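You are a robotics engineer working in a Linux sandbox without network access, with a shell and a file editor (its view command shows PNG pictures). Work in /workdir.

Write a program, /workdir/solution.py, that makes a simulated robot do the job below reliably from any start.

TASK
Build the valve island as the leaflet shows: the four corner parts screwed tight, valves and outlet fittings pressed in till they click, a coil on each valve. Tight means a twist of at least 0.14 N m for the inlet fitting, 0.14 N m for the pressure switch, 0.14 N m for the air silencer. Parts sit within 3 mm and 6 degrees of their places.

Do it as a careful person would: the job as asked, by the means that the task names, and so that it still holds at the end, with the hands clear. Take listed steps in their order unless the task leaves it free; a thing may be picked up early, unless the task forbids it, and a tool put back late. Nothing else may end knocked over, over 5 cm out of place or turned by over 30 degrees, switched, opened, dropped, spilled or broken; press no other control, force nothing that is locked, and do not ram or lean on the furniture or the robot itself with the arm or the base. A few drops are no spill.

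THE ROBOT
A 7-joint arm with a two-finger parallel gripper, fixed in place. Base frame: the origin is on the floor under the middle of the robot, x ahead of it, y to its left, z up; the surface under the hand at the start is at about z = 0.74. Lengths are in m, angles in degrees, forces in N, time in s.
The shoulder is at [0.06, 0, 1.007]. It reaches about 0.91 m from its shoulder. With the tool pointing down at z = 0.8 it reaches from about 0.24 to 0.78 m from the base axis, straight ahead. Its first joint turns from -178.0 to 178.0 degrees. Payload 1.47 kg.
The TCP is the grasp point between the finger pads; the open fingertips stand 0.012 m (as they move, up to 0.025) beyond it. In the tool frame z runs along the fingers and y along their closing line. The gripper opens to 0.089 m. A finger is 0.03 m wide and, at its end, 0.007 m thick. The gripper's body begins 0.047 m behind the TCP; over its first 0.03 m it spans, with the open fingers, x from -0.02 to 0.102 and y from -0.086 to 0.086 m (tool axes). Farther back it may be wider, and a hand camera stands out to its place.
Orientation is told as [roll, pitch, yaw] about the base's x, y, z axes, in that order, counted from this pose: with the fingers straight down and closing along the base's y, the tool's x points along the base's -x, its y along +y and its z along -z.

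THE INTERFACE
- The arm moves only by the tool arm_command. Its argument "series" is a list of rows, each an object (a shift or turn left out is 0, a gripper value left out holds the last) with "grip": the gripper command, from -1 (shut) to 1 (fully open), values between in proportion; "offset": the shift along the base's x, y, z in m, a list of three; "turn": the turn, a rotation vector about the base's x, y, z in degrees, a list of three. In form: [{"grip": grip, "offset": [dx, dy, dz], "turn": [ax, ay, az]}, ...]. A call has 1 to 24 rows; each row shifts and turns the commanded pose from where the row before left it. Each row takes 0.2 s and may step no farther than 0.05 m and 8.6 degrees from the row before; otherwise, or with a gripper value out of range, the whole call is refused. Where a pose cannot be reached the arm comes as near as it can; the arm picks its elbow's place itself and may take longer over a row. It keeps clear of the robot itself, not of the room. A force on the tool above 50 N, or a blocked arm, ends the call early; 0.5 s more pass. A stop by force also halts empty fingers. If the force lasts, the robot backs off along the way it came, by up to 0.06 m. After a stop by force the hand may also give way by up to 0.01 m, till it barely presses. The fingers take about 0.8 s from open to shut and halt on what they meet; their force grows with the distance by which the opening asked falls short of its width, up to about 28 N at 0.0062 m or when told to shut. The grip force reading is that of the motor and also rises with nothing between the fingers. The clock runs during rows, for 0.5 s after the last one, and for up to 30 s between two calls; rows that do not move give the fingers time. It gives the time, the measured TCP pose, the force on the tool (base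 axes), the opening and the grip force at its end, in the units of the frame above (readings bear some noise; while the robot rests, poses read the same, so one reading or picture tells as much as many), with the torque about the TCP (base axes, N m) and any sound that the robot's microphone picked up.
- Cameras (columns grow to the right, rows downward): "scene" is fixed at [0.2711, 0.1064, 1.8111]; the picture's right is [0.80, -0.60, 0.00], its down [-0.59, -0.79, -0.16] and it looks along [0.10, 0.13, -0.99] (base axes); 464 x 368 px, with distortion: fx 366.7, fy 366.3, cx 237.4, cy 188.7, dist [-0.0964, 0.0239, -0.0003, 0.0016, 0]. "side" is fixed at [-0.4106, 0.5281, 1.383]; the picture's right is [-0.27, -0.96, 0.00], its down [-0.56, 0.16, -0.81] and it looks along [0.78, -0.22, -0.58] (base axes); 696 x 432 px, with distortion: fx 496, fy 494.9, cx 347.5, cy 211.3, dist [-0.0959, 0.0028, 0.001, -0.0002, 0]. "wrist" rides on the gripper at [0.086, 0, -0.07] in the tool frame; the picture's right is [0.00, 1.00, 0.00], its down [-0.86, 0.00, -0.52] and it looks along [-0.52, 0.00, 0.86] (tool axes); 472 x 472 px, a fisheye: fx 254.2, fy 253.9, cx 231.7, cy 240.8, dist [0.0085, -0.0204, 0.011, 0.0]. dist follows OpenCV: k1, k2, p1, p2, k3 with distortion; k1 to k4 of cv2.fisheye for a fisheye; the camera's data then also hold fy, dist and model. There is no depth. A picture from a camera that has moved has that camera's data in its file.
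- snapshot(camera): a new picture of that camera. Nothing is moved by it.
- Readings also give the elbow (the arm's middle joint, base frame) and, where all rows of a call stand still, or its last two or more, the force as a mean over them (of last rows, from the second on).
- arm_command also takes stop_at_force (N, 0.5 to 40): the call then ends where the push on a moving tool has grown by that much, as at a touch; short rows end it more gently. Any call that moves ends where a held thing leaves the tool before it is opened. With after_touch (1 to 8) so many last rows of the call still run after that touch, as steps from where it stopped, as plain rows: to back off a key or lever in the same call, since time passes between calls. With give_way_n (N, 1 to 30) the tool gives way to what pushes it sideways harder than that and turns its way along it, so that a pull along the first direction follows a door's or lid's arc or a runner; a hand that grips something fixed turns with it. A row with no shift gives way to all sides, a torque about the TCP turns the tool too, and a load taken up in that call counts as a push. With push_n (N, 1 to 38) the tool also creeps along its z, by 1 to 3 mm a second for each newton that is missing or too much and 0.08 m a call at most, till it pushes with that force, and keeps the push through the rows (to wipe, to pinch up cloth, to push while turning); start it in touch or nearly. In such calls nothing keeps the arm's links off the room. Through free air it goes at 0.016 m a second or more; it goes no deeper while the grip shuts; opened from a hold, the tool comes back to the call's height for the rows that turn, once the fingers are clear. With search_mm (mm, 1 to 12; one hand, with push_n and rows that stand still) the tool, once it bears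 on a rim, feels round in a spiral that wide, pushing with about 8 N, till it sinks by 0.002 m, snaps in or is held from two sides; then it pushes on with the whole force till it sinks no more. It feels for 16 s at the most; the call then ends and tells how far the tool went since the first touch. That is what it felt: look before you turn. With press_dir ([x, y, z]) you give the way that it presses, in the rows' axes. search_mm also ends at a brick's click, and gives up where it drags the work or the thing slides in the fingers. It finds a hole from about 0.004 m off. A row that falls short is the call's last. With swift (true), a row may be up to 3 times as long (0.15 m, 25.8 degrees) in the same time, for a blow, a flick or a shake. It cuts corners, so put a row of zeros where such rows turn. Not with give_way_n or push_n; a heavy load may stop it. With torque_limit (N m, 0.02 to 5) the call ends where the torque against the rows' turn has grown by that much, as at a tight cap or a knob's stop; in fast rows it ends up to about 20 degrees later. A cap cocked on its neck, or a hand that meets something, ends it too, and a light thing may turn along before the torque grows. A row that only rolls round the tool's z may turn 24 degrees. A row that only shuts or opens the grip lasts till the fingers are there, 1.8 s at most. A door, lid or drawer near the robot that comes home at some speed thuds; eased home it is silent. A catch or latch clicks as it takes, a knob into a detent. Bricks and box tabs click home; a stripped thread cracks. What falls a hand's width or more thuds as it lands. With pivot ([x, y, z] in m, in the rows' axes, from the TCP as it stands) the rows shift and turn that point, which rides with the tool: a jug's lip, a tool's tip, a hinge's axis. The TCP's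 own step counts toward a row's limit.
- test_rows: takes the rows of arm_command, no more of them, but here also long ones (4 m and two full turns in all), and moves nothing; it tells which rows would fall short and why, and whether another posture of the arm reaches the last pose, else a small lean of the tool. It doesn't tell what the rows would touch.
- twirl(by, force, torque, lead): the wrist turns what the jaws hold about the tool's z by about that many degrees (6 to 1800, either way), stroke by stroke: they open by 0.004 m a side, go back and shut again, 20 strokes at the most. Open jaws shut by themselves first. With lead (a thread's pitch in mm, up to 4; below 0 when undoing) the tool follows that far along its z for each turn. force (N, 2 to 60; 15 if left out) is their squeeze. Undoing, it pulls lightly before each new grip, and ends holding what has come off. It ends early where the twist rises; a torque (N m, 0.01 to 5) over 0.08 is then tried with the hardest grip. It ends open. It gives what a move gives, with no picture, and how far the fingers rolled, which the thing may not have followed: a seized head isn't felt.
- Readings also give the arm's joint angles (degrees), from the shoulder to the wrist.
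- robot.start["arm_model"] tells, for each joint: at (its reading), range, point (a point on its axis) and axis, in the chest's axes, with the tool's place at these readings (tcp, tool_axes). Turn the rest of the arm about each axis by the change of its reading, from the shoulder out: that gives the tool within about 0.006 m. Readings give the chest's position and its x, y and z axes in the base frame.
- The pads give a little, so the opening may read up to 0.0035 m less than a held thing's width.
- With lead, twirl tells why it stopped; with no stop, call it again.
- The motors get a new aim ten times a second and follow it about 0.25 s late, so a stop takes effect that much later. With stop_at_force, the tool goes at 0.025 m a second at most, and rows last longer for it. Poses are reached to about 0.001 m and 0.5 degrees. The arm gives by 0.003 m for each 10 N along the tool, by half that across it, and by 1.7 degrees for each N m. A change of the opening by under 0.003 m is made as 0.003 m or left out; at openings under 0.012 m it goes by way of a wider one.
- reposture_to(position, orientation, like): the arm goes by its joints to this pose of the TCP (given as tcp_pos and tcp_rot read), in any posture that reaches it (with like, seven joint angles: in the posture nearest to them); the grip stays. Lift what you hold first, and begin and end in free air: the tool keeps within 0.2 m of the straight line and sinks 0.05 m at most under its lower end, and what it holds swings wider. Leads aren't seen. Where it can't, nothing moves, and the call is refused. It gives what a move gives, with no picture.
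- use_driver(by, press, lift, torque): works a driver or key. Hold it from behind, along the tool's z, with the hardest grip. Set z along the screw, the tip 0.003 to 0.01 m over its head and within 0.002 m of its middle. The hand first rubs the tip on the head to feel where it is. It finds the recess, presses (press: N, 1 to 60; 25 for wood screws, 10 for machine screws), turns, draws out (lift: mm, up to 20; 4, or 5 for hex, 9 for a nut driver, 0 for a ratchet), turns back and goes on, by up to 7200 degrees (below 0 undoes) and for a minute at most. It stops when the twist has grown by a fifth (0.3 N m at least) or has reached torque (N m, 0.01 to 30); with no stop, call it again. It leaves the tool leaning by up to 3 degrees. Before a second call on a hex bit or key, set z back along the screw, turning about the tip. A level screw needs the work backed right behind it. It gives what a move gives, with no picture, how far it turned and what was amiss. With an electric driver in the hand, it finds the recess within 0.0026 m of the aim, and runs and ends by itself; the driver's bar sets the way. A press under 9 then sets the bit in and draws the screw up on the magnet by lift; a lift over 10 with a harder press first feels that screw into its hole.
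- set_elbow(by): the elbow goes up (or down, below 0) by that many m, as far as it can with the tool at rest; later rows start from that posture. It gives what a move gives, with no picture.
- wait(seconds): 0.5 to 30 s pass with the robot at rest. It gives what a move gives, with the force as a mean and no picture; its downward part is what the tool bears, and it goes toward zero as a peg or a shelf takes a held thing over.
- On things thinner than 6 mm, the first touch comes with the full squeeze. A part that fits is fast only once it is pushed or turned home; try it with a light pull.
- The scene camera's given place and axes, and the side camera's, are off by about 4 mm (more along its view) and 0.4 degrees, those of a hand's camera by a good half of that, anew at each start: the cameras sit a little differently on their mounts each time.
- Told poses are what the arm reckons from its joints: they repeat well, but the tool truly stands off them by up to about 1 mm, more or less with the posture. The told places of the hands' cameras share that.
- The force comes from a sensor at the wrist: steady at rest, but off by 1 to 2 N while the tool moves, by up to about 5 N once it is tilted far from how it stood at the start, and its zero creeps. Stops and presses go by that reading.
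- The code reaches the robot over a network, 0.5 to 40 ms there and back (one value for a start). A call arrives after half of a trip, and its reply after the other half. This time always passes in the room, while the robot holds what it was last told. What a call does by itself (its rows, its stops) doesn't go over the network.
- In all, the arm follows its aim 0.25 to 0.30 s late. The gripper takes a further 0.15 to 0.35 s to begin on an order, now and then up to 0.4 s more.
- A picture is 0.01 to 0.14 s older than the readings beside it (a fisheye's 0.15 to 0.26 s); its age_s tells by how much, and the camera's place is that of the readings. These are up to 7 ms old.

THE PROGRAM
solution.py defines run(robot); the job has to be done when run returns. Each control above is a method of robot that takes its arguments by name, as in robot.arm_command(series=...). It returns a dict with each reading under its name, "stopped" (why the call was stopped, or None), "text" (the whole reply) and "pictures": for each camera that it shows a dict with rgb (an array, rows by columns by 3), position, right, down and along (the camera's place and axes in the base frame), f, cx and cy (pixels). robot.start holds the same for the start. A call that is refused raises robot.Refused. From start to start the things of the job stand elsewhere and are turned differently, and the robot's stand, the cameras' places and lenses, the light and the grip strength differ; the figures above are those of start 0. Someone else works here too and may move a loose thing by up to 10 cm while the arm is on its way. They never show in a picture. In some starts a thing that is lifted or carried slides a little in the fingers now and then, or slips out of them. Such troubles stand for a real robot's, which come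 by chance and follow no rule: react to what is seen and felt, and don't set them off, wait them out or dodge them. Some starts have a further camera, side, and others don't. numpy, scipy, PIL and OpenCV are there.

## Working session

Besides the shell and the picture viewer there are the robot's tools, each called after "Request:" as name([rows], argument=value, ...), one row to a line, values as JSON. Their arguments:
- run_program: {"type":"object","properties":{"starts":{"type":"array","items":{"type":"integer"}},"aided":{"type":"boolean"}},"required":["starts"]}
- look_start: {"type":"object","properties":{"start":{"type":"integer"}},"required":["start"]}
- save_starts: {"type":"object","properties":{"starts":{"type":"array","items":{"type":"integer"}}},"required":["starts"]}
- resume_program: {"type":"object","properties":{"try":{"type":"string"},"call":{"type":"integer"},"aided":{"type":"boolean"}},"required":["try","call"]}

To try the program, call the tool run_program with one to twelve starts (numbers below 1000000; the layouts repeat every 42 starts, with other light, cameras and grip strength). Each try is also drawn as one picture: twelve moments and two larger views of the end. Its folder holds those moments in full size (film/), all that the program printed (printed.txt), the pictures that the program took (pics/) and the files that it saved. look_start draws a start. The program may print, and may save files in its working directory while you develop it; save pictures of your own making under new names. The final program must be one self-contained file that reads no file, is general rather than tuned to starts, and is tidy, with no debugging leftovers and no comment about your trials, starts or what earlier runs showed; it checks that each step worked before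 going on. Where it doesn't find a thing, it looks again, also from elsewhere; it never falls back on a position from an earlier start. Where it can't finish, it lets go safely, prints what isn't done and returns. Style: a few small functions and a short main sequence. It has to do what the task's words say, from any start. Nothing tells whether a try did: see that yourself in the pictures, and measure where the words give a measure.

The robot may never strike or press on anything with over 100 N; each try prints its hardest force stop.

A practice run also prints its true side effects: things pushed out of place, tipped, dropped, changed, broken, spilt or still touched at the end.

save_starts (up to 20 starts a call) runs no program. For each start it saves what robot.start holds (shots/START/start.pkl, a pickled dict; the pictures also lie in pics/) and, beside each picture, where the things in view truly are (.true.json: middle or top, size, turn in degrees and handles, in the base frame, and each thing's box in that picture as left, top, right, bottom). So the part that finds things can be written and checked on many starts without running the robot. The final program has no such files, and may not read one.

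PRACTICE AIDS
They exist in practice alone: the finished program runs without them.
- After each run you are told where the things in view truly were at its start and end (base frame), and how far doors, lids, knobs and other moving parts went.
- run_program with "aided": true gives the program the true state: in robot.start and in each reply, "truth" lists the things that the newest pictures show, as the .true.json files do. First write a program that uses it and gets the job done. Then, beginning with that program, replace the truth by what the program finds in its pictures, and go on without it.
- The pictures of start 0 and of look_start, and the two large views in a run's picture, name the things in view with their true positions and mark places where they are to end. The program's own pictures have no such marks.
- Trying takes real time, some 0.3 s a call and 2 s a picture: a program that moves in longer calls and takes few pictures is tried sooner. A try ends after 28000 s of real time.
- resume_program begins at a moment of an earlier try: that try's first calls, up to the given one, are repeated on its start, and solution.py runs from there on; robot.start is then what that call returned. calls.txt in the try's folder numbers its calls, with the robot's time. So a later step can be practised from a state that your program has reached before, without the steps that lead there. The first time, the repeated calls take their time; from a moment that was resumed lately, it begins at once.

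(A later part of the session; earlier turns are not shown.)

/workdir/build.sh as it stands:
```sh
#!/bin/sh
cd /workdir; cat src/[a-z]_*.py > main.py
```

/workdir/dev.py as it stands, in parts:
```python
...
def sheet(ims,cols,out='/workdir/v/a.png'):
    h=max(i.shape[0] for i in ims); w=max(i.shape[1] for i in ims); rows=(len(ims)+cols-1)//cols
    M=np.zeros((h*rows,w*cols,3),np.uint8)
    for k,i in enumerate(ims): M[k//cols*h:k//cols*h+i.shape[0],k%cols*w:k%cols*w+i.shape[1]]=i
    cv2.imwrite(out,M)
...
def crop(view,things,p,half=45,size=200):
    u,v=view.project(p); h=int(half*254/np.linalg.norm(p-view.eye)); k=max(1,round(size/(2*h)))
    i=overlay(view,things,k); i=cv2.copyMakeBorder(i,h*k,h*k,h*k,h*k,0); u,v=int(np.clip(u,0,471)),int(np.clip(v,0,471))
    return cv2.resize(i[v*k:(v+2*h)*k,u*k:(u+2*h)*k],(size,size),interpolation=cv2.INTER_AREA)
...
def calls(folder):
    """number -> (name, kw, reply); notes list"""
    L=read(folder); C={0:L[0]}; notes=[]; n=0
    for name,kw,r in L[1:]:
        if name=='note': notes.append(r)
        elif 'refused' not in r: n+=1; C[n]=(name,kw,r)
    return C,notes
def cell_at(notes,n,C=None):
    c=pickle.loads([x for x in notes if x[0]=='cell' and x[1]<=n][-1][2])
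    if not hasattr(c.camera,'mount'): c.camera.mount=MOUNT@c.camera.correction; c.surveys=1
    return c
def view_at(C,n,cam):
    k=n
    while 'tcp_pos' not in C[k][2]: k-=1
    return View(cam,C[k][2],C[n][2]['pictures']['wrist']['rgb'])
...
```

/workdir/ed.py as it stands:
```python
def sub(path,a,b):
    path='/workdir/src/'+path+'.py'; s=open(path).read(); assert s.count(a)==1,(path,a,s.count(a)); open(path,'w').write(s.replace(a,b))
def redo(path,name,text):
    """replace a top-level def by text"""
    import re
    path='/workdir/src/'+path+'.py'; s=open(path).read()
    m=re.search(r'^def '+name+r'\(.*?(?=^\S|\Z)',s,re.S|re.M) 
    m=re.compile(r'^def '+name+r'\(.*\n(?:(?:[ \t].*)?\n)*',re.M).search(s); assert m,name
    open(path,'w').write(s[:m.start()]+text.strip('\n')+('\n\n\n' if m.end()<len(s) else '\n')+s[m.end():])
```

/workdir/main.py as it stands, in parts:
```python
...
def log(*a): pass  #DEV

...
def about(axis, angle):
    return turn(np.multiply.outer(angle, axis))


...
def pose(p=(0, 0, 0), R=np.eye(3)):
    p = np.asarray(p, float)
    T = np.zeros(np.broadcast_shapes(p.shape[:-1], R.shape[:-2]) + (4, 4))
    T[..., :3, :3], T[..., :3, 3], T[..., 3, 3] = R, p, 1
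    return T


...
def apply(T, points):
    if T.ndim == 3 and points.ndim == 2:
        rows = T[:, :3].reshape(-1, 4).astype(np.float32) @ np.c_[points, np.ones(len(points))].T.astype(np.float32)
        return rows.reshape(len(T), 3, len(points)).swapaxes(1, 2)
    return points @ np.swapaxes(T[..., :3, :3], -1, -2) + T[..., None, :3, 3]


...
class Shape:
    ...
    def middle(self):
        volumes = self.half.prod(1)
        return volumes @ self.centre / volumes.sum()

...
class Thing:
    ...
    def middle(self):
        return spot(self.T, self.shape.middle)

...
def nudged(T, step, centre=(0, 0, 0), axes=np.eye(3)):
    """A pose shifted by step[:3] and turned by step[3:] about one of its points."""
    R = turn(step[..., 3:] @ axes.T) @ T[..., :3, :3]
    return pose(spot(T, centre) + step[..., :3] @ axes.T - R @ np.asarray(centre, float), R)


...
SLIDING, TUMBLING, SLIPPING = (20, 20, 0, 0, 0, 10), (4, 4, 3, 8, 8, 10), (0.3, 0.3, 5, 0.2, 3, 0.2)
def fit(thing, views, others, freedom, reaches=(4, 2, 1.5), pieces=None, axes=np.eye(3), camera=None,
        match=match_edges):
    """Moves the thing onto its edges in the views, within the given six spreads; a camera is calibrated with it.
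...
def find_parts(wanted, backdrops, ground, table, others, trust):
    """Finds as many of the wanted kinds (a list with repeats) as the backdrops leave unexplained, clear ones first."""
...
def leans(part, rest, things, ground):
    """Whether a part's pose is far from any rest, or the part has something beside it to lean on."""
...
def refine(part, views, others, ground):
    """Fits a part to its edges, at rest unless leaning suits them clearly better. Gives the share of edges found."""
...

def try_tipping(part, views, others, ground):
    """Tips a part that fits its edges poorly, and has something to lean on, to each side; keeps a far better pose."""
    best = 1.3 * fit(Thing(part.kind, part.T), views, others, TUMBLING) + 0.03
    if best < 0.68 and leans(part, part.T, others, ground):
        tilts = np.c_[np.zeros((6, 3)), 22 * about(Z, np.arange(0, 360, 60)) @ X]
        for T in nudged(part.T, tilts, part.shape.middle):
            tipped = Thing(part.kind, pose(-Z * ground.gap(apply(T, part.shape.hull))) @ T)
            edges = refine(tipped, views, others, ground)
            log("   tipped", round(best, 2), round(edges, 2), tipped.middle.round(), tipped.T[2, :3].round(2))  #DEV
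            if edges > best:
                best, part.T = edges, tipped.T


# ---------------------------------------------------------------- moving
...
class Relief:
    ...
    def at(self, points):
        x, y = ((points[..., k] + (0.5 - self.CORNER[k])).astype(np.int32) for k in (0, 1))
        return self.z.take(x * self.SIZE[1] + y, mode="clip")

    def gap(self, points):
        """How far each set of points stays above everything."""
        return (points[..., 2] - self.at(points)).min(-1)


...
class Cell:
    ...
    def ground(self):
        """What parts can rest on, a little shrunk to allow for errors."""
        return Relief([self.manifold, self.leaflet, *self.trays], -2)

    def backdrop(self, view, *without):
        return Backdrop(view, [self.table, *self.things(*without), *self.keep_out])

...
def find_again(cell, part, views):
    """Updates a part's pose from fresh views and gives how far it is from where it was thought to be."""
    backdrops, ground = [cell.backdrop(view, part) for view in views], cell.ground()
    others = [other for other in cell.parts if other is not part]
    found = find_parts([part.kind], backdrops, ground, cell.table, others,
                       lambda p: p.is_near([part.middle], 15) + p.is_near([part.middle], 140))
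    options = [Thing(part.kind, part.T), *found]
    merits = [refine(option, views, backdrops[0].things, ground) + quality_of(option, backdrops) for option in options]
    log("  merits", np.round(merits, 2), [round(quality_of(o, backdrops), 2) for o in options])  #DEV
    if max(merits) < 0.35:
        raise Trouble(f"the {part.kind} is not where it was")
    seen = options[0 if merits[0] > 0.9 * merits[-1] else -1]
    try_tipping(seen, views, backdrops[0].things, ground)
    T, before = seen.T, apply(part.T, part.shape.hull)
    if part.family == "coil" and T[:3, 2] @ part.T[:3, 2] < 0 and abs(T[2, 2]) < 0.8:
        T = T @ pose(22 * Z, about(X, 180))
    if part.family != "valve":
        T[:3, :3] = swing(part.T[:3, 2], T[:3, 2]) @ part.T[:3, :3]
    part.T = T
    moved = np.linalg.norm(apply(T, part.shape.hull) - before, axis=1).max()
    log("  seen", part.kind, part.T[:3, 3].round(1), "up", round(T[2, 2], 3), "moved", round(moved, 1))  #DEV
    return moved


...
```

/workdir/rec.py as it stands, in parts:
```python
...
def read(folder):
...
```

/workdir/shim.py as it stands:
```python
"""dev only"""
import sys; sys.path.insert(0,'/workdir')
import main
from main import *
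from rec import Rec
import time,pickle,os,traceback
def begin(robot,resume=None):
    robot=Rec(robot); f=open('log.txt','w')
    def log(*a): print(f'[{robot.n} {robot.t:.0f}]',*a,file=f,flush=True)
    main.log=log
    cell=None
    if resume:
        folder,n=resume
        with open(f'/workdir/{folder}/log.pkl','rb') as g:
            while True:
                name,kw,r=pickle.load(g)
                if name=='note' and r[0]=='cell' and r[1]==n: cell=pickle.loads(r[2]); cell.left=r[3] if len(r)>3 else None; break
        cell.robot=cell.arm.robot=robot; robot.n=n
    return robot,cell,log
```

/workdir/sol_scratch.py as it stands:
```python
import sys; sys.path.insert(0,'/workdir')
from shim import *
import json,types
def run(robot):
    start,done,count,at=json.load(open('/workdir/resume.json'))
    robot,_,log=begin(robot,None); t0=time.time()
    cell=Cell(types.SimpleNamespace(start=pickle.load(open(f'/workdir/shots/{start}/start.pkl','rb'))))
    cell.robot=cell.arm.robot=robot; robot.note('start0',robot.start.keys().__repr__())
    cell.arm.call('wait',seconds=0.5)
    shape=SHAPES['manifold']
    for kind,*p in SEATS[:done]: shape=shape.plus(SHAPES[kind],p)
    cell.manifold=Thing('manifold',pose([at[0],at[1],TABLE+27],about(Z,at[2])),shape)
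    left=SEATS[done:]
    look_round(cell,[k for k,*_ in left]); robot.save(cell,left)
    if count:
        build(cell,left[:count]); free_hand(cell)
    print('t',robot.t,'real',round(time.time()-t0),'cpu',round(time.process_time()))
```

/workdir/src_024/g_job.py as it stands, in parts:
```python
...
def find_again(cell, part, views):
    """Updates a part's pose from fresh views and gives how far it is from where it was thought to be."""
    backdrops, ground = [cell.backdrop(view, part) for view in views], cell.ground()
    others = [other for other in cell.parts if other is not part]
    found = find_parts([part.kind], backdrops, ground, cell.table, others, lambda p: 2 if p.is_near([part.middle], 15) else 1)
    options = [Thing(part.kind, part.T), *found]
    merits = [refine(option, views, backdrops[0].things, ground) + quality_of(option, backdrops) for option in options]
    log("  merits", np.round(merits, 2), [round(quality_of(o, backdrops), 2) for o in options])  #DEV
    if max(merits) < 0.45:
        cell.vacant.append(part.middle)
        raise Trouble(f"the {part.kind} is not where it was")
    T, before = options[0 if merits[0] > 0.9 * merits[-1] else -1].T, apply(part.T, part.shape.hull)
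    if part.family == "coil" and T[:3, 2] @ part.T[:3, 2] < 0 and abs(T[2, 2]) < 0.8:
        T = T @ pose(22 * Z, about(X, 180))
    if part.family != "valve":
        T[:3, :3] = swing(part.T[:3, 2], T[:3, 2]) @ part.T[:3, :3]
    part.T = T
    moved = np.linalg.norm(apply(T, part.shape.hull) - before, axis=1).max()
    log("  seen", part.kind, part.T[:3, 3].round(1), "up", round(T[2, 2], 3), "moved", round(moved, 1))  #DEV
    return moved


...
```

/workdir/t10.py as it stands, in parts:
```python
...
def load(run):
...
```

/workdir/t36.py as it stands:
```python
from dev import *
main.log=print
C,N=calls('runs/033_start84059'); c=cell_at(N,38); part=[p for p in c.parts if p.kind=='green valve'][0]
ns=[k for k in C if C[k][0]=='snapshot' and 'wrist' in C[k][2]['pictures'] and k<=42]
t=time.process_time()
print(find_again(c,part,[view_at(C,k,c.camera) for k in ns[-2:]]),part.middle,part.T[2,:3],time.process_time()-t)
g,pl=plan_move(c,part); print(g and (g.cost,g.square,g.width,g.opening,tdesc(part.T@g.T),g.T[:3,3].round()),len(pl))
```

```bash
cd /workdir && cat > t37.py <<'E'
from dev import *
C,N=calls('runs/033_start84059'); c=cell_at(N,38); part=[p for p in c.parts if p.kind=='green valve'][0]
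ns=[k for k in C if C[k][0]=='snapshot' and 'wrist' in C[k][2]['pictures'] and k<=42]
views=[view_at(C,k,c.camera) for k in ns[-2:]]; g=c.ground(); others=c.backdrop(views[0],part).things
refine(part,views,others,g)
for free,reach in ((TUMBLING,(4,2,1.5)),(TUMBLING,(12,8,4,2,1.5)),((4,4,6,20,20,10),(12,8,4,2,1.5))):
  print(free,reach)
  for tilt in [(0,0,0),*(22*about(Z,np.arange(0,360,60))@X)]:
    T=nudged(part.T,np.r_[0,0,0,tilt],part.shape.middle); t=Thing(part.kind,pose(-Z*g.gap(apply(T,part.shape.hull)))@T); m=t.middle.round()
    e=fit(t,views,others,free,reach); print(np.round(tilt),m,round(e,2),t.middle.round(),t.T[2,:3].round(2),g.gap(apply(t.T,t.shape.hull)).round(1))
t=Thing(part.kind,pickle.load(open('v/g.pkl','rb')))
for _ in range(3): fit(t,views,others,TUMBLING)
h=apply(t.T,t.shape.hull); d=h[:,2]-g.at(h); print([(h[k].round(),d[k].round(1)) for k in np.argsort(d)[:8]])
E
python3 t37.py
```

```text
(4, 4, 3, 8, 8, 10) (4, 2, 1.5)
[0 0 0] [604. 129. 767.] 0.41 [604. 129. 767.] [-1.    0.03  0.02] 0.2
[22.  0.  0.] [604. 129. 772.] 0.17 [604. 129. 772.] [-0.96  0.08  0.27] 2.3
[11. 19.  0.] [604. 129. 766.] 0.6 [603. 129. 762.] [-0.91  0.4   0.01] -3.0
[-11.  19.   0.] [604. 129. 769.] 0.27 [603. 129. 768.] [-0.96  0.26 -0.09] 1.2
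[-22.   0.   0.] [604. 129. 773.] 0.11 [605. 129. 772.] [-0.93 -0.04 -0.37] -1.6
[-11. -19.   0.] [604. 129. 778.] 0.22 [604. 129. 777.] [-0.95 -0.28 -0.09] 1.1
[ 11. -19.   0.] [604. 129. 778.] 0.13 [604. 129. 778.] [-0.93 -0.32  0.15] 1.0
(4, 4, 3, 8, 8, 10) (12, 8, 4, 2, 1.5)
[0 0 0] [604. 129. 767.] 0.41 [604. 129. 767.] [-1.    0.03  0.02] 0.2
[22.  0.  0.] [604. 129. 772.] 0.39 [604. 129. 768.] [-1.    0.05  0.05] 1.2
[11. 19.  0.] [604. 129. 766.] 0.66 [603. 128. 761.] [-0.91  0.42 -0.  ] -2.3
[-11.  19.   0.] [604. 129. 769.] 0.66 [603. 128. 761.] [-0.91  0.42 -0.  ] -2.4
[-22.   0.   0.] [604. 129. 773.] 0.41 [604. 129. 767.] [-1.    0.02 -0.01] -0.4
[-11. -19.   0.] [604. 129. 778.] 0.3 [606. 129. 773.] [-0.97 -0.22 -0.05] -0.5
[ 11. -19.   0.] [604. 129. 778.] 0.3 [605. 128. 769.] [-0.99 -0.15  0.04] -2.1
(4, 4, 6, 20, 20, 10) (12, 8, 4, 2, 1.5)
[0 0 0] [604. 129. 767.] 0.41 [604. 129. 767.] [-1.    0.03  0.02] 0.1
[22.  0.  0.] [604. 129. 772.] 0.41 [604. 129. 768.] [-1.    0.04  0.02] 0.1
[11. 19.  0.] [604. 129. 766.] 0.66 [603. 128. 761.] [-0.91  0.42 -0.  ] -2.5
[-11.  19.   0.] [604. 129. 769.] 0.66 [603. 128. 761.] [-0.91  0.42 -0.01] -2.5
[-22.   0.   0.] [604. 129. 773.] 0.4 [603. 129. 766.] [-1.    0.04  0.02] -0.3
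[-11. -19.   0.] [604. 129. 778.] 0.29 [606. 129. 773.] [-0.99 -0.15 -0.03] 1.4
[ 11. -19.   0.] [604. 129. 778.] 0.33 [604. 128. 768.] [-1.   -0.08  0.02] -1.7
[(array([626., 136., 743.]), np.float64(-2.6)), (array([626., 143., 743.]), np.float64(-2.6)), (array([629., 136., 750.]), np.float64(-1.1)), (array([629., 143., 749.]), np.float64(-1.1)), (array([625., 143., 740.]), np.float64(-0.5)), (array([624., 136., 740.]), np.float64(-0.4)), (array([624., 130., 740.]), np.float64(-0.4)), (array([623., 123., 740.]), np.float64(-0.4))]
```

```bash
cd /workdir && python3 - <<'E'
from ed import *
redo('c_find','try_tipping','''
def try_tipping(part, views, others, ground):
    """Tips a part that fits its edges poorly, and has something to lean on, to each side; keeps a far better pose."""
    hull, best = part.shape.hull, 1.3 * fit(Thing(part.kind, part.T), views, others, TUMBLING) + 0.03
    if best < 0.68 and leans(part, part.T, others, ground):
        tilts = np.c_[np.zeros((6, 3)), 22 * about(Z, np.arange(0, 360, 60)) @ X]
        for T in nudged(part.T, tilts, part.shape.middle):
            tipped = Thing(part.kind, pose(-Z * ground.gap(apply(T, hull))) @ T)
            edges = fit(tipped, views, others, TUMBLING, (12, 8, 4, 2, 1.5))
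            log("   tipped", round(best, 2), round(edges, 2), tipped.middle.round(), tipped.T[2, :3].round(2))  #DEV
            if edges > best and abs(ground.gap(apply(tipped.T, hull))) < 4:
                best, part.T = edges, tipped.T
''')
sub('g_job','if max(merits) < 0.35:','if max(merits) < 0.45:')
E
./build.sh; python3 t36.py
cat > t38.py <<'E'
"""replay try_tipping on the takes of recorded runs whose edges fitted poorly"""
from dev import *
import re
ims=[]
for f in sorted(glob.glob('runs/02[4569]_start*/log.txt')):
    L=open(f).read().split('\n'); C=None
    for i,l in enumerate(L):
        if 'merits' not in l or 'seen' not in L[i+1]: continue
        a=[float(x) for x in re.search(r'merits \[(.*?)\]',l)[1].split()]; q=[float(x) for x in re.findall(r'float64\((.*?)\)',l)]
        if len(q)!=len(a) or max(x-y for x,y in zip(a,q))>0.5: continue
        if C is None: C,N=calls(f[:-8])
        n=int(l.split()[0][1:]); c=cell_at(N,n); kind=re.search(r'seen (.*?) \[',L[i+1])[1]
        at=np.array([float(x) for x in re.search(r'seen .*? \[(.*?)\]',L[i+1])[1].split()])
        views=[view_at(C,k,c.camera) for k in [k for k in C if C[k][0]=='snapshot' and k<=n][-2:]]
        mine=[p for p in c.parts if p.kind==kind]
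        if not mine: continue
        part=min(mine,key=lambda p:np.linalg.norm(p.T[:3,3]-at)); g=c.ground()
        bd=[c.backdrop(v,part) for v in views]
        found=find_parts([kind],bd,g,c.table,[],lambda p:float(np.linalg.norm(p.T[:3,3]-at)<25))
        if not found: print(f[5:-8],n,kind,'none'); continue
        p=found[0]; old=Thing(kind,p.T); lean=leans(p,p.T,bd[0].things,g); try_tipping(p,views,bd[0].things,g)
        ch=np.abs(p.T-old.T).max()>1e-6
        print(f[5:-8],n,kind,lean,ch,old.T[2,:3].round(2),p.T[2,:3].round(2) if ch else '',flush=True)
        if ch: ims+=[crop(v,[x],old.middle,45,300) for x in (old,p) for v in views]
if ims: sheet(ims,4)
E
export MALLOC_MMAP_THRESHOLD_=1000000000 MALLOC_TRIM_THRESHOLD_=2000000000; time python3 t38.py
```

```text
  merits [1.34 1.34] [np.float64(0.92), np.float64(0.92)]
   tipped 0.57 0.39 [604. 129. 768.] [-1.    0.05  0.05]
   tipped 0.57 0.66 [603. 128. 761.] [-0.91  0.42 -0.  ]
   tipped 0.66 0.66 [603. 128. 761.] [-0.91  0.42 -0.  ]
   tipped 0.66 0.41 [604. 129. 767.] [-1.    0.02 -0.01]
   tipped 0.66 0.3 [606. 129. 773.] [-0.97 -0.22 -0.05]
   tipped 0.66 0.3 [605. 128. 769.] [-0.99 -0.15  0.04]
  seen green valve [601.7 102.2 761.3] up -0.005 moved 18.6
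18.616838611554755 [603.34292882 128.45806143 761.34755694] [-0.90572992  0.4238296  -0.00466643] 7.2673343159999995
(np.float64(1.6953939629863084), False, np.float64(69.04500235230188), np.float64(81.05060474116195), 'r560 z776 yaw341 roll0 tilt0', array([-13.,   7.,  34.])) 85
024_start27 62 silencer False False [-1.  0.  0.] 
024_start28 44 silencer False False [-1.  0. -0.] 
024_start28 93 silencer False False [-1. -0.  0.] 
024_start28 133 silencer False False [-1. -0.  0.] 
024_start29 80 silencer False False [-1.  0. -0.] 
024_start29 121 silencer False False [-1. -0.  0.] 
024_start29 397 white valve False False [0. 0. 1.] 
024_start31 314 white valve False False [-0. -0.  1.] 
024_start32 40 silencer False False [-1.  0. -0.] 
024_start32 72 silencer False False [-1.  0.  0.] 
024_start33 42 silencer False False [-1.   -0.04 -0.  ] 
024_start33 59 silencer False False [-1. -0.  0.] 
024_start33 147 silencer False False [ 0. -0.  1.] 
024_start33 401 white valve False False [ 0. -0.  1.] 
024_start36 516 coil False False [ 0. -0.  1.] 
024_start38 42 silencer False False [-1. -0. -0.] 
024_start38 104 silencer False False [-1.  0.  0.] 
024_start38 383 white valve False False [-0. -0.  1.] 
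024_start39 348 white valve False False [ 0. -0.  1.] 
024_start39 364 white valve False False [ 1. -0.  0.] 
024_start39 368 white valve False False [0. 0. 1.] 
024_start39 373 white valve False False [ 1. -0. -0.] 
024_start39 377 white valve False False [ 0. -0.  1.] 
024_start39 390 white valve False False [-0. -0.  1.] 
024_start39 395 white valve False False [ 1. -0. -0.] 
024_start39 536 white valve False False [-0. -0.  1.] 
024_start40 63 silencer False False [-1.  0.  0.] 
024_start40 79 silencer False False [-1. -0.  0.] 
024_start41 168 switch True False [-1.  0.  0.] 
024_start41 357 white valve False False [-0. -0.  1.] 
024_start51 40 silencer False False [-1.   -0.02  0.  ] 
024_start51 77 silencer False False [-1. -0.  0.] 
024_start51 121 silencer False False [-1. -0.  0.] 
024_start51 459 white valve False False [-0. -0.  1.] 
025_start131 65 silencer False False [-1.  0.  0.] 
025_start135 40 silencer False False [-1. -0.  0.] 
025_start135 99 silencer False False [-1.    0.04  0.  ] 
025_start135 133 silencer False False [-1. -0.  0.] 
025_start135 150 silencer False False [-1.  0.  0.] 
025_start135 189 silencer False False [-1.    0.01  0.  ] 
025_start135 233 silencer False False [-1.  0.  0.] 
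025_start135 720 white valve False False [ 0. -0.  1.] 
025_start137 42 silencer False False [-1.   -0.02 -0.  ] 
025_start137 85 silencer False False [-1.  0.  0.] 
025_start137 89 silencer False False [-1.  0.  0.] 
025_start137 107 silencer False False [-1. -0.  0.] 
025_start137 518 white valve False False [ 0. -0.  1.] 
025_start138 66 silencer False False [-1. -0. -0.] 
025_start138 82 silencer False False [-1.  0.  0.] 
025_start138 366 white valve False False [ 0. -0.  1.] 
025_start143 67 silencer True False [-1. -0.  0.] 
025_start145 69 silencer False False [-1.  0.  0.] 
025_start148 80 silencer False False [-1.  0. -0.] 
025_start148 357 white valve False False [ 0. -0.  1.] 
025_start148 544 coil True False [ 0.   -0.04  1.  ] 
025_start153 64 silencer False False [-1. -0. -0.] 
025_start153 303 green valve False False [ 0. -0.  1.] 
025_start153 326 white valve False False [-0. -0.  1.] 
025_start153 370 white valve none
025_start157 282 white valve False False [ 0. -0.  1.] 
026_start210 66 silencer False False [-1. -0.  0.] 
026_start211 106 silencer False False [-1.    0.01  0.  ] 
026_start211 375 white valve False False [-0. -0.  1.] 
026_start212 42 silencer False False [-1.  0. -0.] 
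026_start212 62 silencer False False [-1.  0.  0.] 
026_start213 423 white valve False False [-0. -0.  1.] 
026_start213 488 red valve True False [0. 0. 1.] 
026_start214 44 silencer False False [-1.   -0.01  0.  ] 
026_start214 84 silencer False False [-1.  0. -0.] 
026_start214 344 white valve False False [ 0. -0.  1.] 
026_start216 100 silencer False False [-1.  0.  0.] 
026_start216 367 white valve False False [-0. -0.  1.] 
026_start217 369 green valve False False [0. 0. 1.] 
026_start218 44 silencer False False [-1.  0. -0.] 
026_start218 281 orange fitting False False [-0.  0.  1.] 
026_start218 495 green valve none
026_start218 752 coil False False [0. 0. 1.] 
026_start220 79 silencer False False [-1.  0. -0.] 
026_start220 83 silencer False False [-1.   -0.03  0.  ] 
026_start223 103 silencer False False [-1. -0.  0.] 
026_start223 473 white valve False False [ 0. -0.  1.] 
026_start224 64 silencer False False [-1.  0.  0.] 
026_start224 336 white valve False False [ 0. -0.  1.] 
026_start225 68 silencer False False [-1.  0.  0.] 
026_start225 369 white valve False False [ 0. -0.  1.] 
029_start270 67 silencer False False [-1.  0. -0.] 
029_start270 366 white valve False False [-0.  0.  1.] 
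029_start272 671 blue fitting True False [-1.  0. -0.] 
029_start273 63 silencer False False [-1. -0. -0.] 
029_start273 79 silencer False False [-1.  0.  0.] 
029_start273 367 white valve False False [-0. -0.  1.] 
029_start275 69 silencer False False [-1.  0.  0.] 
029_start275 360 white valve False False [ 0. -0.  1.] 
029_start276 64 silencer False False [-1. -0.  0.] 
029_start276 307 white valve False False [ 0. -0.  1.] 
029_start277 82 silencer False False [-1. -0.  0.] 
029_start278 358 white valve False False [-0. -0.  1.] 
029_start280 44 silencer False False [-1.  0.  0.] 
029_start280 61 silencer False False [-1.  0.  0.] 
029_start280 118 silencer True False [-1.  0.  0.] 
029_start280 161 silencer False False [-1.  0.  0.] 
029_start280 385 green valve False False [-0. -0.  1.] 
029_start280 408 white valve False False [-0. -0.  1.] 
029_start282 44 silencer False False [-1.  0. -0.] 
029_start282 86 silencer False False [-1.  0. -0.] 
029_start282 105 silencer False False [-1.    0.02  0.  ] 
029_start284 40 silencer False False [-1. -0.  0.] 
029_start284 58 silencer False False [-1.  0. -0.] 
029_start285 42 silencer False False [-1.  0. -0.] 
029_start285 59 silencer False False [-1. -0. -0.] 
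029_start285 76 silencer False False [-1.   -0.01  0.  ] 
029_start285 122 silencer False False [-1.  0.  0.] 
029_start285 436 white valve False False [-0. -0.  1.] 
029_start285 481 white valve False False [-0.  0.  1.] 
029_start286 67 silencer False False [-1. -0.  0.] 
029_start286 354 white valve False False [ 0. -0.  1.] 
real	8m58.653s
user	8m43.758s
sys	1m7.231s
```

```bash
cd /workdir && cp sol_scratch.py solution.py; echo '[84059, 10, 1, [440,-85,-25]]' > resume.json
```

```text
(no output)
```

Request:
resume_program(try="030_start84059", call=495)

```text
start 84059: the program ran to its end; ended at 1584 s after 102 calls; force stops 0; side effects: none; picture: runs/034_start84059/film.png
truly, at the start (base frame, m): valve manifold middle [0.44, -0.084, 0.753], turned -25.0 degrees; solenoid coil middle [0.44, 0.233, 0.767], turned -176.0 degrees; solenoid coil middle [0.359, 0.153, 0.767], turned 71.0 degrees; solenoid coil middle [0.324, 0.325, 0.767], turned -38.0 degrees; solenoid coil middle [0.508, 0.058, 0.751], turned -102.0 degrees; air valve middle [0.502, 0.31, 0.781], turned -90.0 degrees; outlet fitting middle [0.291, -0.297, 0.747], turned 36.0 degrees; outlet fitting middle [0.464, -0.229, 0.747], turned -82.0 degrees; air valve middle [0.436, 0.053, 0.751], turned -28.0 degrees; outlet fitting middle [0.357, -0.35, 0.761], turned -90.0 degrees; outlet fitting middle [0.417, -0.35, 0.761], turned -90.0 degrees; air valve middle [0.502, 0.25, 0.781], turned -90.0 degrees; outlet fitting middle [0.357, -0.41, 0.761], turned -90.0 degrees; outlet fitting middle [0.417, -0.41, 0.761], turned -90.0 degrees; air valve middle [0.502, 0.13, 0.781], turned -90.0 degrees; outlet fitting middle [0.291, -0.482, 0.747], turned -138.0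 degrees
truly, at the end (base frame, m): valve manifold middle [0.44, -0.085, 0.753], turned -25.0 degrees; solenoid coil middle [0.44, 0.233, 0.767], turned -176.0 degrees; solenoid coil middle [0.359, 0.153, 0.767], turned 71.0 degrees; solenoid coil middle [0.324, 0.325, 0.767], turned -38.0 degrees; solenoid coil middle [0.508, 0.058, 0.751], turned -102.0 degrees; air valve middle [0.383, -0.058, 0.793], turned -25.0 degrees; outlet fitting middle [0.291, -0.297, 0.747], turned 36.0 degrees; outlet fitting middle [0.519, -0.064, 0.773], turned 38.0 degrees; air valve middle [0.421, -0.076, 0.793], turned -25.0 degrees; outlet fitting middle [0.357, -0.35, 0.761], turned -90.0 degrees; outlet fitting middle [0.405, -0.011, 0.773], turned 167.0 degrees; air valve middle [0.459, -0.093, 0.793], turned -25.0 degrees; outlet fitting middle [0.357, -0.41, 0.761], turned -90.0 degrees; outlet fitting middle [0.443, -0.029, 0.773], turned 132.0 degrees; air valve middle [0.501, 0.13, 0.781], turned -89.0 degrees; outlet fitting middle [0.291, -0.482, 0.747], turned -138.0 degrees
t 1584.2 real 234 cpu 89
```

```bash
cd /workdir && cp sol_030.py solution.py && cut -c1-200 runs/034_start84059/log.txt
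```

```text
[6 1354]   options [(1.52, [438.0, -85.0]), (0.55, [400.0, -68.0]), (0.33, [362.0, -50.0])]
[20 1384] calibrated 0.9
[32 1404] elbow 25 -19.4 [-0.5  0.1  1. ]
[38 1410] survey 10 of 10 coil [508, 59, 751] 0.00 q0.71 e0.86; blue fitting [291, -298, 747] -0.00 q0.62 e0.85; blue fitting [295, -481, 747] 0.00 q0.51 e0.79; green valve [602, 129, 767] -0.00 q0.92
[38 1410] MOUNT ('green valve', 21, 0, -9)
[38 1410]  plan green valve [602. 129. 767.] up -0.0 cost 1.38 False 81 [ 14. 558. 776. 341.   0.   0.] -> [ 24. 542. 776. 251.   0.  -0.]
[42 1447]   merits [1.02 1.31] [np.float64(0.71), np.float64(0.91)]
[42 1447]    tipped 0.56 0.39 [603. 130. 769.] [-1.    0.09  0.02]
[42 1447]    tipped 0.56 0.71 [603. 129. 761.] [-0.9   0.43 -0.02]
[42 1447]    tipped 0.71 0.71 [603. 129. 761.] [-0.9   0.43 -0.02]
[42 1447]    tipped 0.71 0.4 [604. 129. 769.] [-1.    0.08 -0.02]
[42 1447]    tipped 0.71 0.32 [606. 129. 774.] [-0.98 -0.19 -0.09]
[42 1447]    tipped 0.71 0.33 [604. 129. 769.] [-1.   -0.03  0.02]
[42 1447]   seen green valve [601.9 102.4 761.9] up -0.024 moved 19.2
[42 1447]   replan True
[42 1447]  plan green valve [603. 129. 761.] up -0.02 cost 1.64 False 81 [ 14. 560. 776. 341.  -0.  -0.] -> [ 23. 540. 780. 172.   2. -26.]
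[46 1469]   merits [1.4  1.32] [np.float64(0.82), np.float64(0.86)]
[46 1469]   seen green valve [600.5 102.7 764.6] up -0.034 moved 3.1
[50 1479]   grip 68.8 for 69.2 short 0 F [ 0.24 -0.26  0.48]
[50 1479]   held off [ 0.29 -0.38  0.27]
[56 1492]   set down [0.1 0.  2.8] F [-0.4 -0.7  0.5]
[59 1497]  plan green valve [547. 220. 767.] up 0.0 cost 0.64 True 66 [ 24. 534. 784.  82.  -0. -35.] -> [ 26. 533. 784.  94.   0.  55.]
[63 1511]   merits [1.42 1.42] [np.float64(0.77), np.float64(0.77)]
[63 1511]   seen green valve [538.3 245.  766.9] up 0.001 moved 1.3
[67 1520]   grip 54.1 for 54.0 short 0 F [ 0.07 -0.29  0.55]
[67 1520]   held off [ 0.49  0.02 -0.3 ]
[71 1527] elbow 35 -20.7 [ 0.3 -0.1 -0.5]
[73 1528]   in hand 0.62 slid [-0.1  0.1  0.1]
[75 1533]   set down [-0.2 -0.2 -0.8] F [-0.3 -0.4  1. ]
[78 1538]  plan green valve [547. 220. 782.] up 1.0 cost 0.01 True 34 [ 24. 534. 807. 186.  -0.  -0.] -> []
[82 1545]   merits [1.29 1.3 ] [np.float64(0.65), np.float64(0.65)]
[82 1545]   seen green valve [546.3 220.  755.9] up 1.0 moved 0.1
[86 1554]   grip 22.1 for 22.0 short 0 F [ 0.19 -0.22  0.31]
[86 1554]   held off [ 0.54 -0.13  0.65]
[90 1560]   manifold 0.95 [-0.1  -0.28  0.04] yaw 0.05
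[93 1565]   manifold 0.92 [-0.19 -0.1   0.01] yaw -0.02
[93 1565]   in hand 0.51 slid [-0.1 -0.4  0.3]
[94 1567]   over (0, 0) h 11.34 off [0.34 0.09] F [-0.2 -0.   0.5] 
[95 1571]   pushed h 4.65 off [ 0.55 -0.05] F [ -0.5   0.5 -10.5] 
[96 1574]   press 24 h -0.56 off [ 0.69 -0.18] F [ -0.6  -1.5 -19.9] : snap
[101 1582]   manifold 0.89 [ 0.25  0.05 -0.21] yaw 0.07
[101 1582]   seated 0.61 [-0.04 -0.02 -1.13]
```

```bash
cd /workdir && ./mkfinal.sh && cp final.py solution.py && cp final.py sol_035.py && diff sol_030.py solution.py; wc -l solution.py; grep -n "DEV\|log(" solution.py
```

```text
unused top ['run', '_']
unused methods []
unused attrs set()
1735 lines; longest 120 ; triple blanks 0 ; longest functions [(23, 'outline_score'), (24, 'grasps_along'), (27, 'enter'), (30, 'fit'), (34, 'match_edges'), (39, 'take')]
3 2; 3 2; 3 3; 3 3; 3 2; 3 2; 3 3; 3 2; 3 3; 3 2; 3 3; 800a801,812
> def try_tipping(part, views, others, ground):
>     """Tips a part that fits its edges poorly, and has something to lean on, to each side; keeps a far better pose."""
>     hull, best = part.shape.hull, 1.3 * fit(Thing(part.kind, part.T), views, others, TUMBLING) + 0.03
>     if best < 0.68 and leans(part, part.T, others, ground):
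>         tilts = np.c_[np.zeros((6, 3)), 22 * about(Z, np.arange(0, 360, 60)) @ X]
>         for T in nudged(part.T, tilts, part.shape.middle):
>             tipped = Thing(part.kind, pose(-Z * ground.gap(apply(T, hull))) @ T)
>             edges = fit(tipped, views, others, TUMBLING, (12, 8, 4, 2, 1.5))
>             if edges > best and abs(ground.gap(apply(tipped.T, hull))) < 4:
>                 best, part.T = edges, tipped.T
> 
> 
1038c1050
<         return Relief([self.manifold, *self.trays, *self.keep_out[2:]], -2)
---
>         return Relief([self.manifold, self.leaflet, *self.trays], -2)
1093c1105
<     stand = Shape(*[("table", z, z + 20, (214, 156 - z * 0.577), 0, 150) for z in range(0, 240, 20)], step=50)
---
>     stand = Shape(*[("table", z, z + 20, (214, 156 - z * 0.577), 0, 150) for z in range(40, 240, 20)], step=50)
1189c1201,1202
<     low, high = GRIP_ZONE[part.family] if square or part.family == "valve" else (0, 99)
---
>     by_body = square or (part.family == "valve" and abs(line[2]) < 0.98)
>     low, high = GRIP_ZONE[part.family] if by_body else (0, 99)
1409c1422
<     if max(merits) < 0.35:
---
>     if max(merits) < 0.45:
1411c1424,1426
<     T, before = options[0 if merits[0] > 0.9 * merits[-1] else -1].T, apply(part.T, part.shape.hull)
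---
>     seen = options[0 if merits[0] > 0.9 * merits[-1] else -1]
>     try_tipping(seen, views, backdrops[0].things, ground)
>     T, before = seen.T, apply(part.T, part.shape.hull)
1734 solution.py
385:        red, _, blue = np.log(view.sample(pixels) + 0.05).T
471:        light = np.log(cv2.GaussianBlur(view.rgb.mean(2), (0, 0), 1.5) + 9)
513:    orange_side, blue_side = np.log((red + 0.05) / (blue + 0.05)).reshape(2, -1).mean(1)
557:    light, scores = np.log(rgb + 0.05).astype(np.float32), []
558:    for wanted, (shade, hue) in zip(np.log(PALETTE + 0.05), SHADING):
563:        scores.append(float(np.log(abs(np.linalg.det(axes)))) - 0.5 * np.einsum("...k,...k", error, error))
1020:    tint = np.log(rgb / np.median(rgb.reshape(-1, 3), 0))
```

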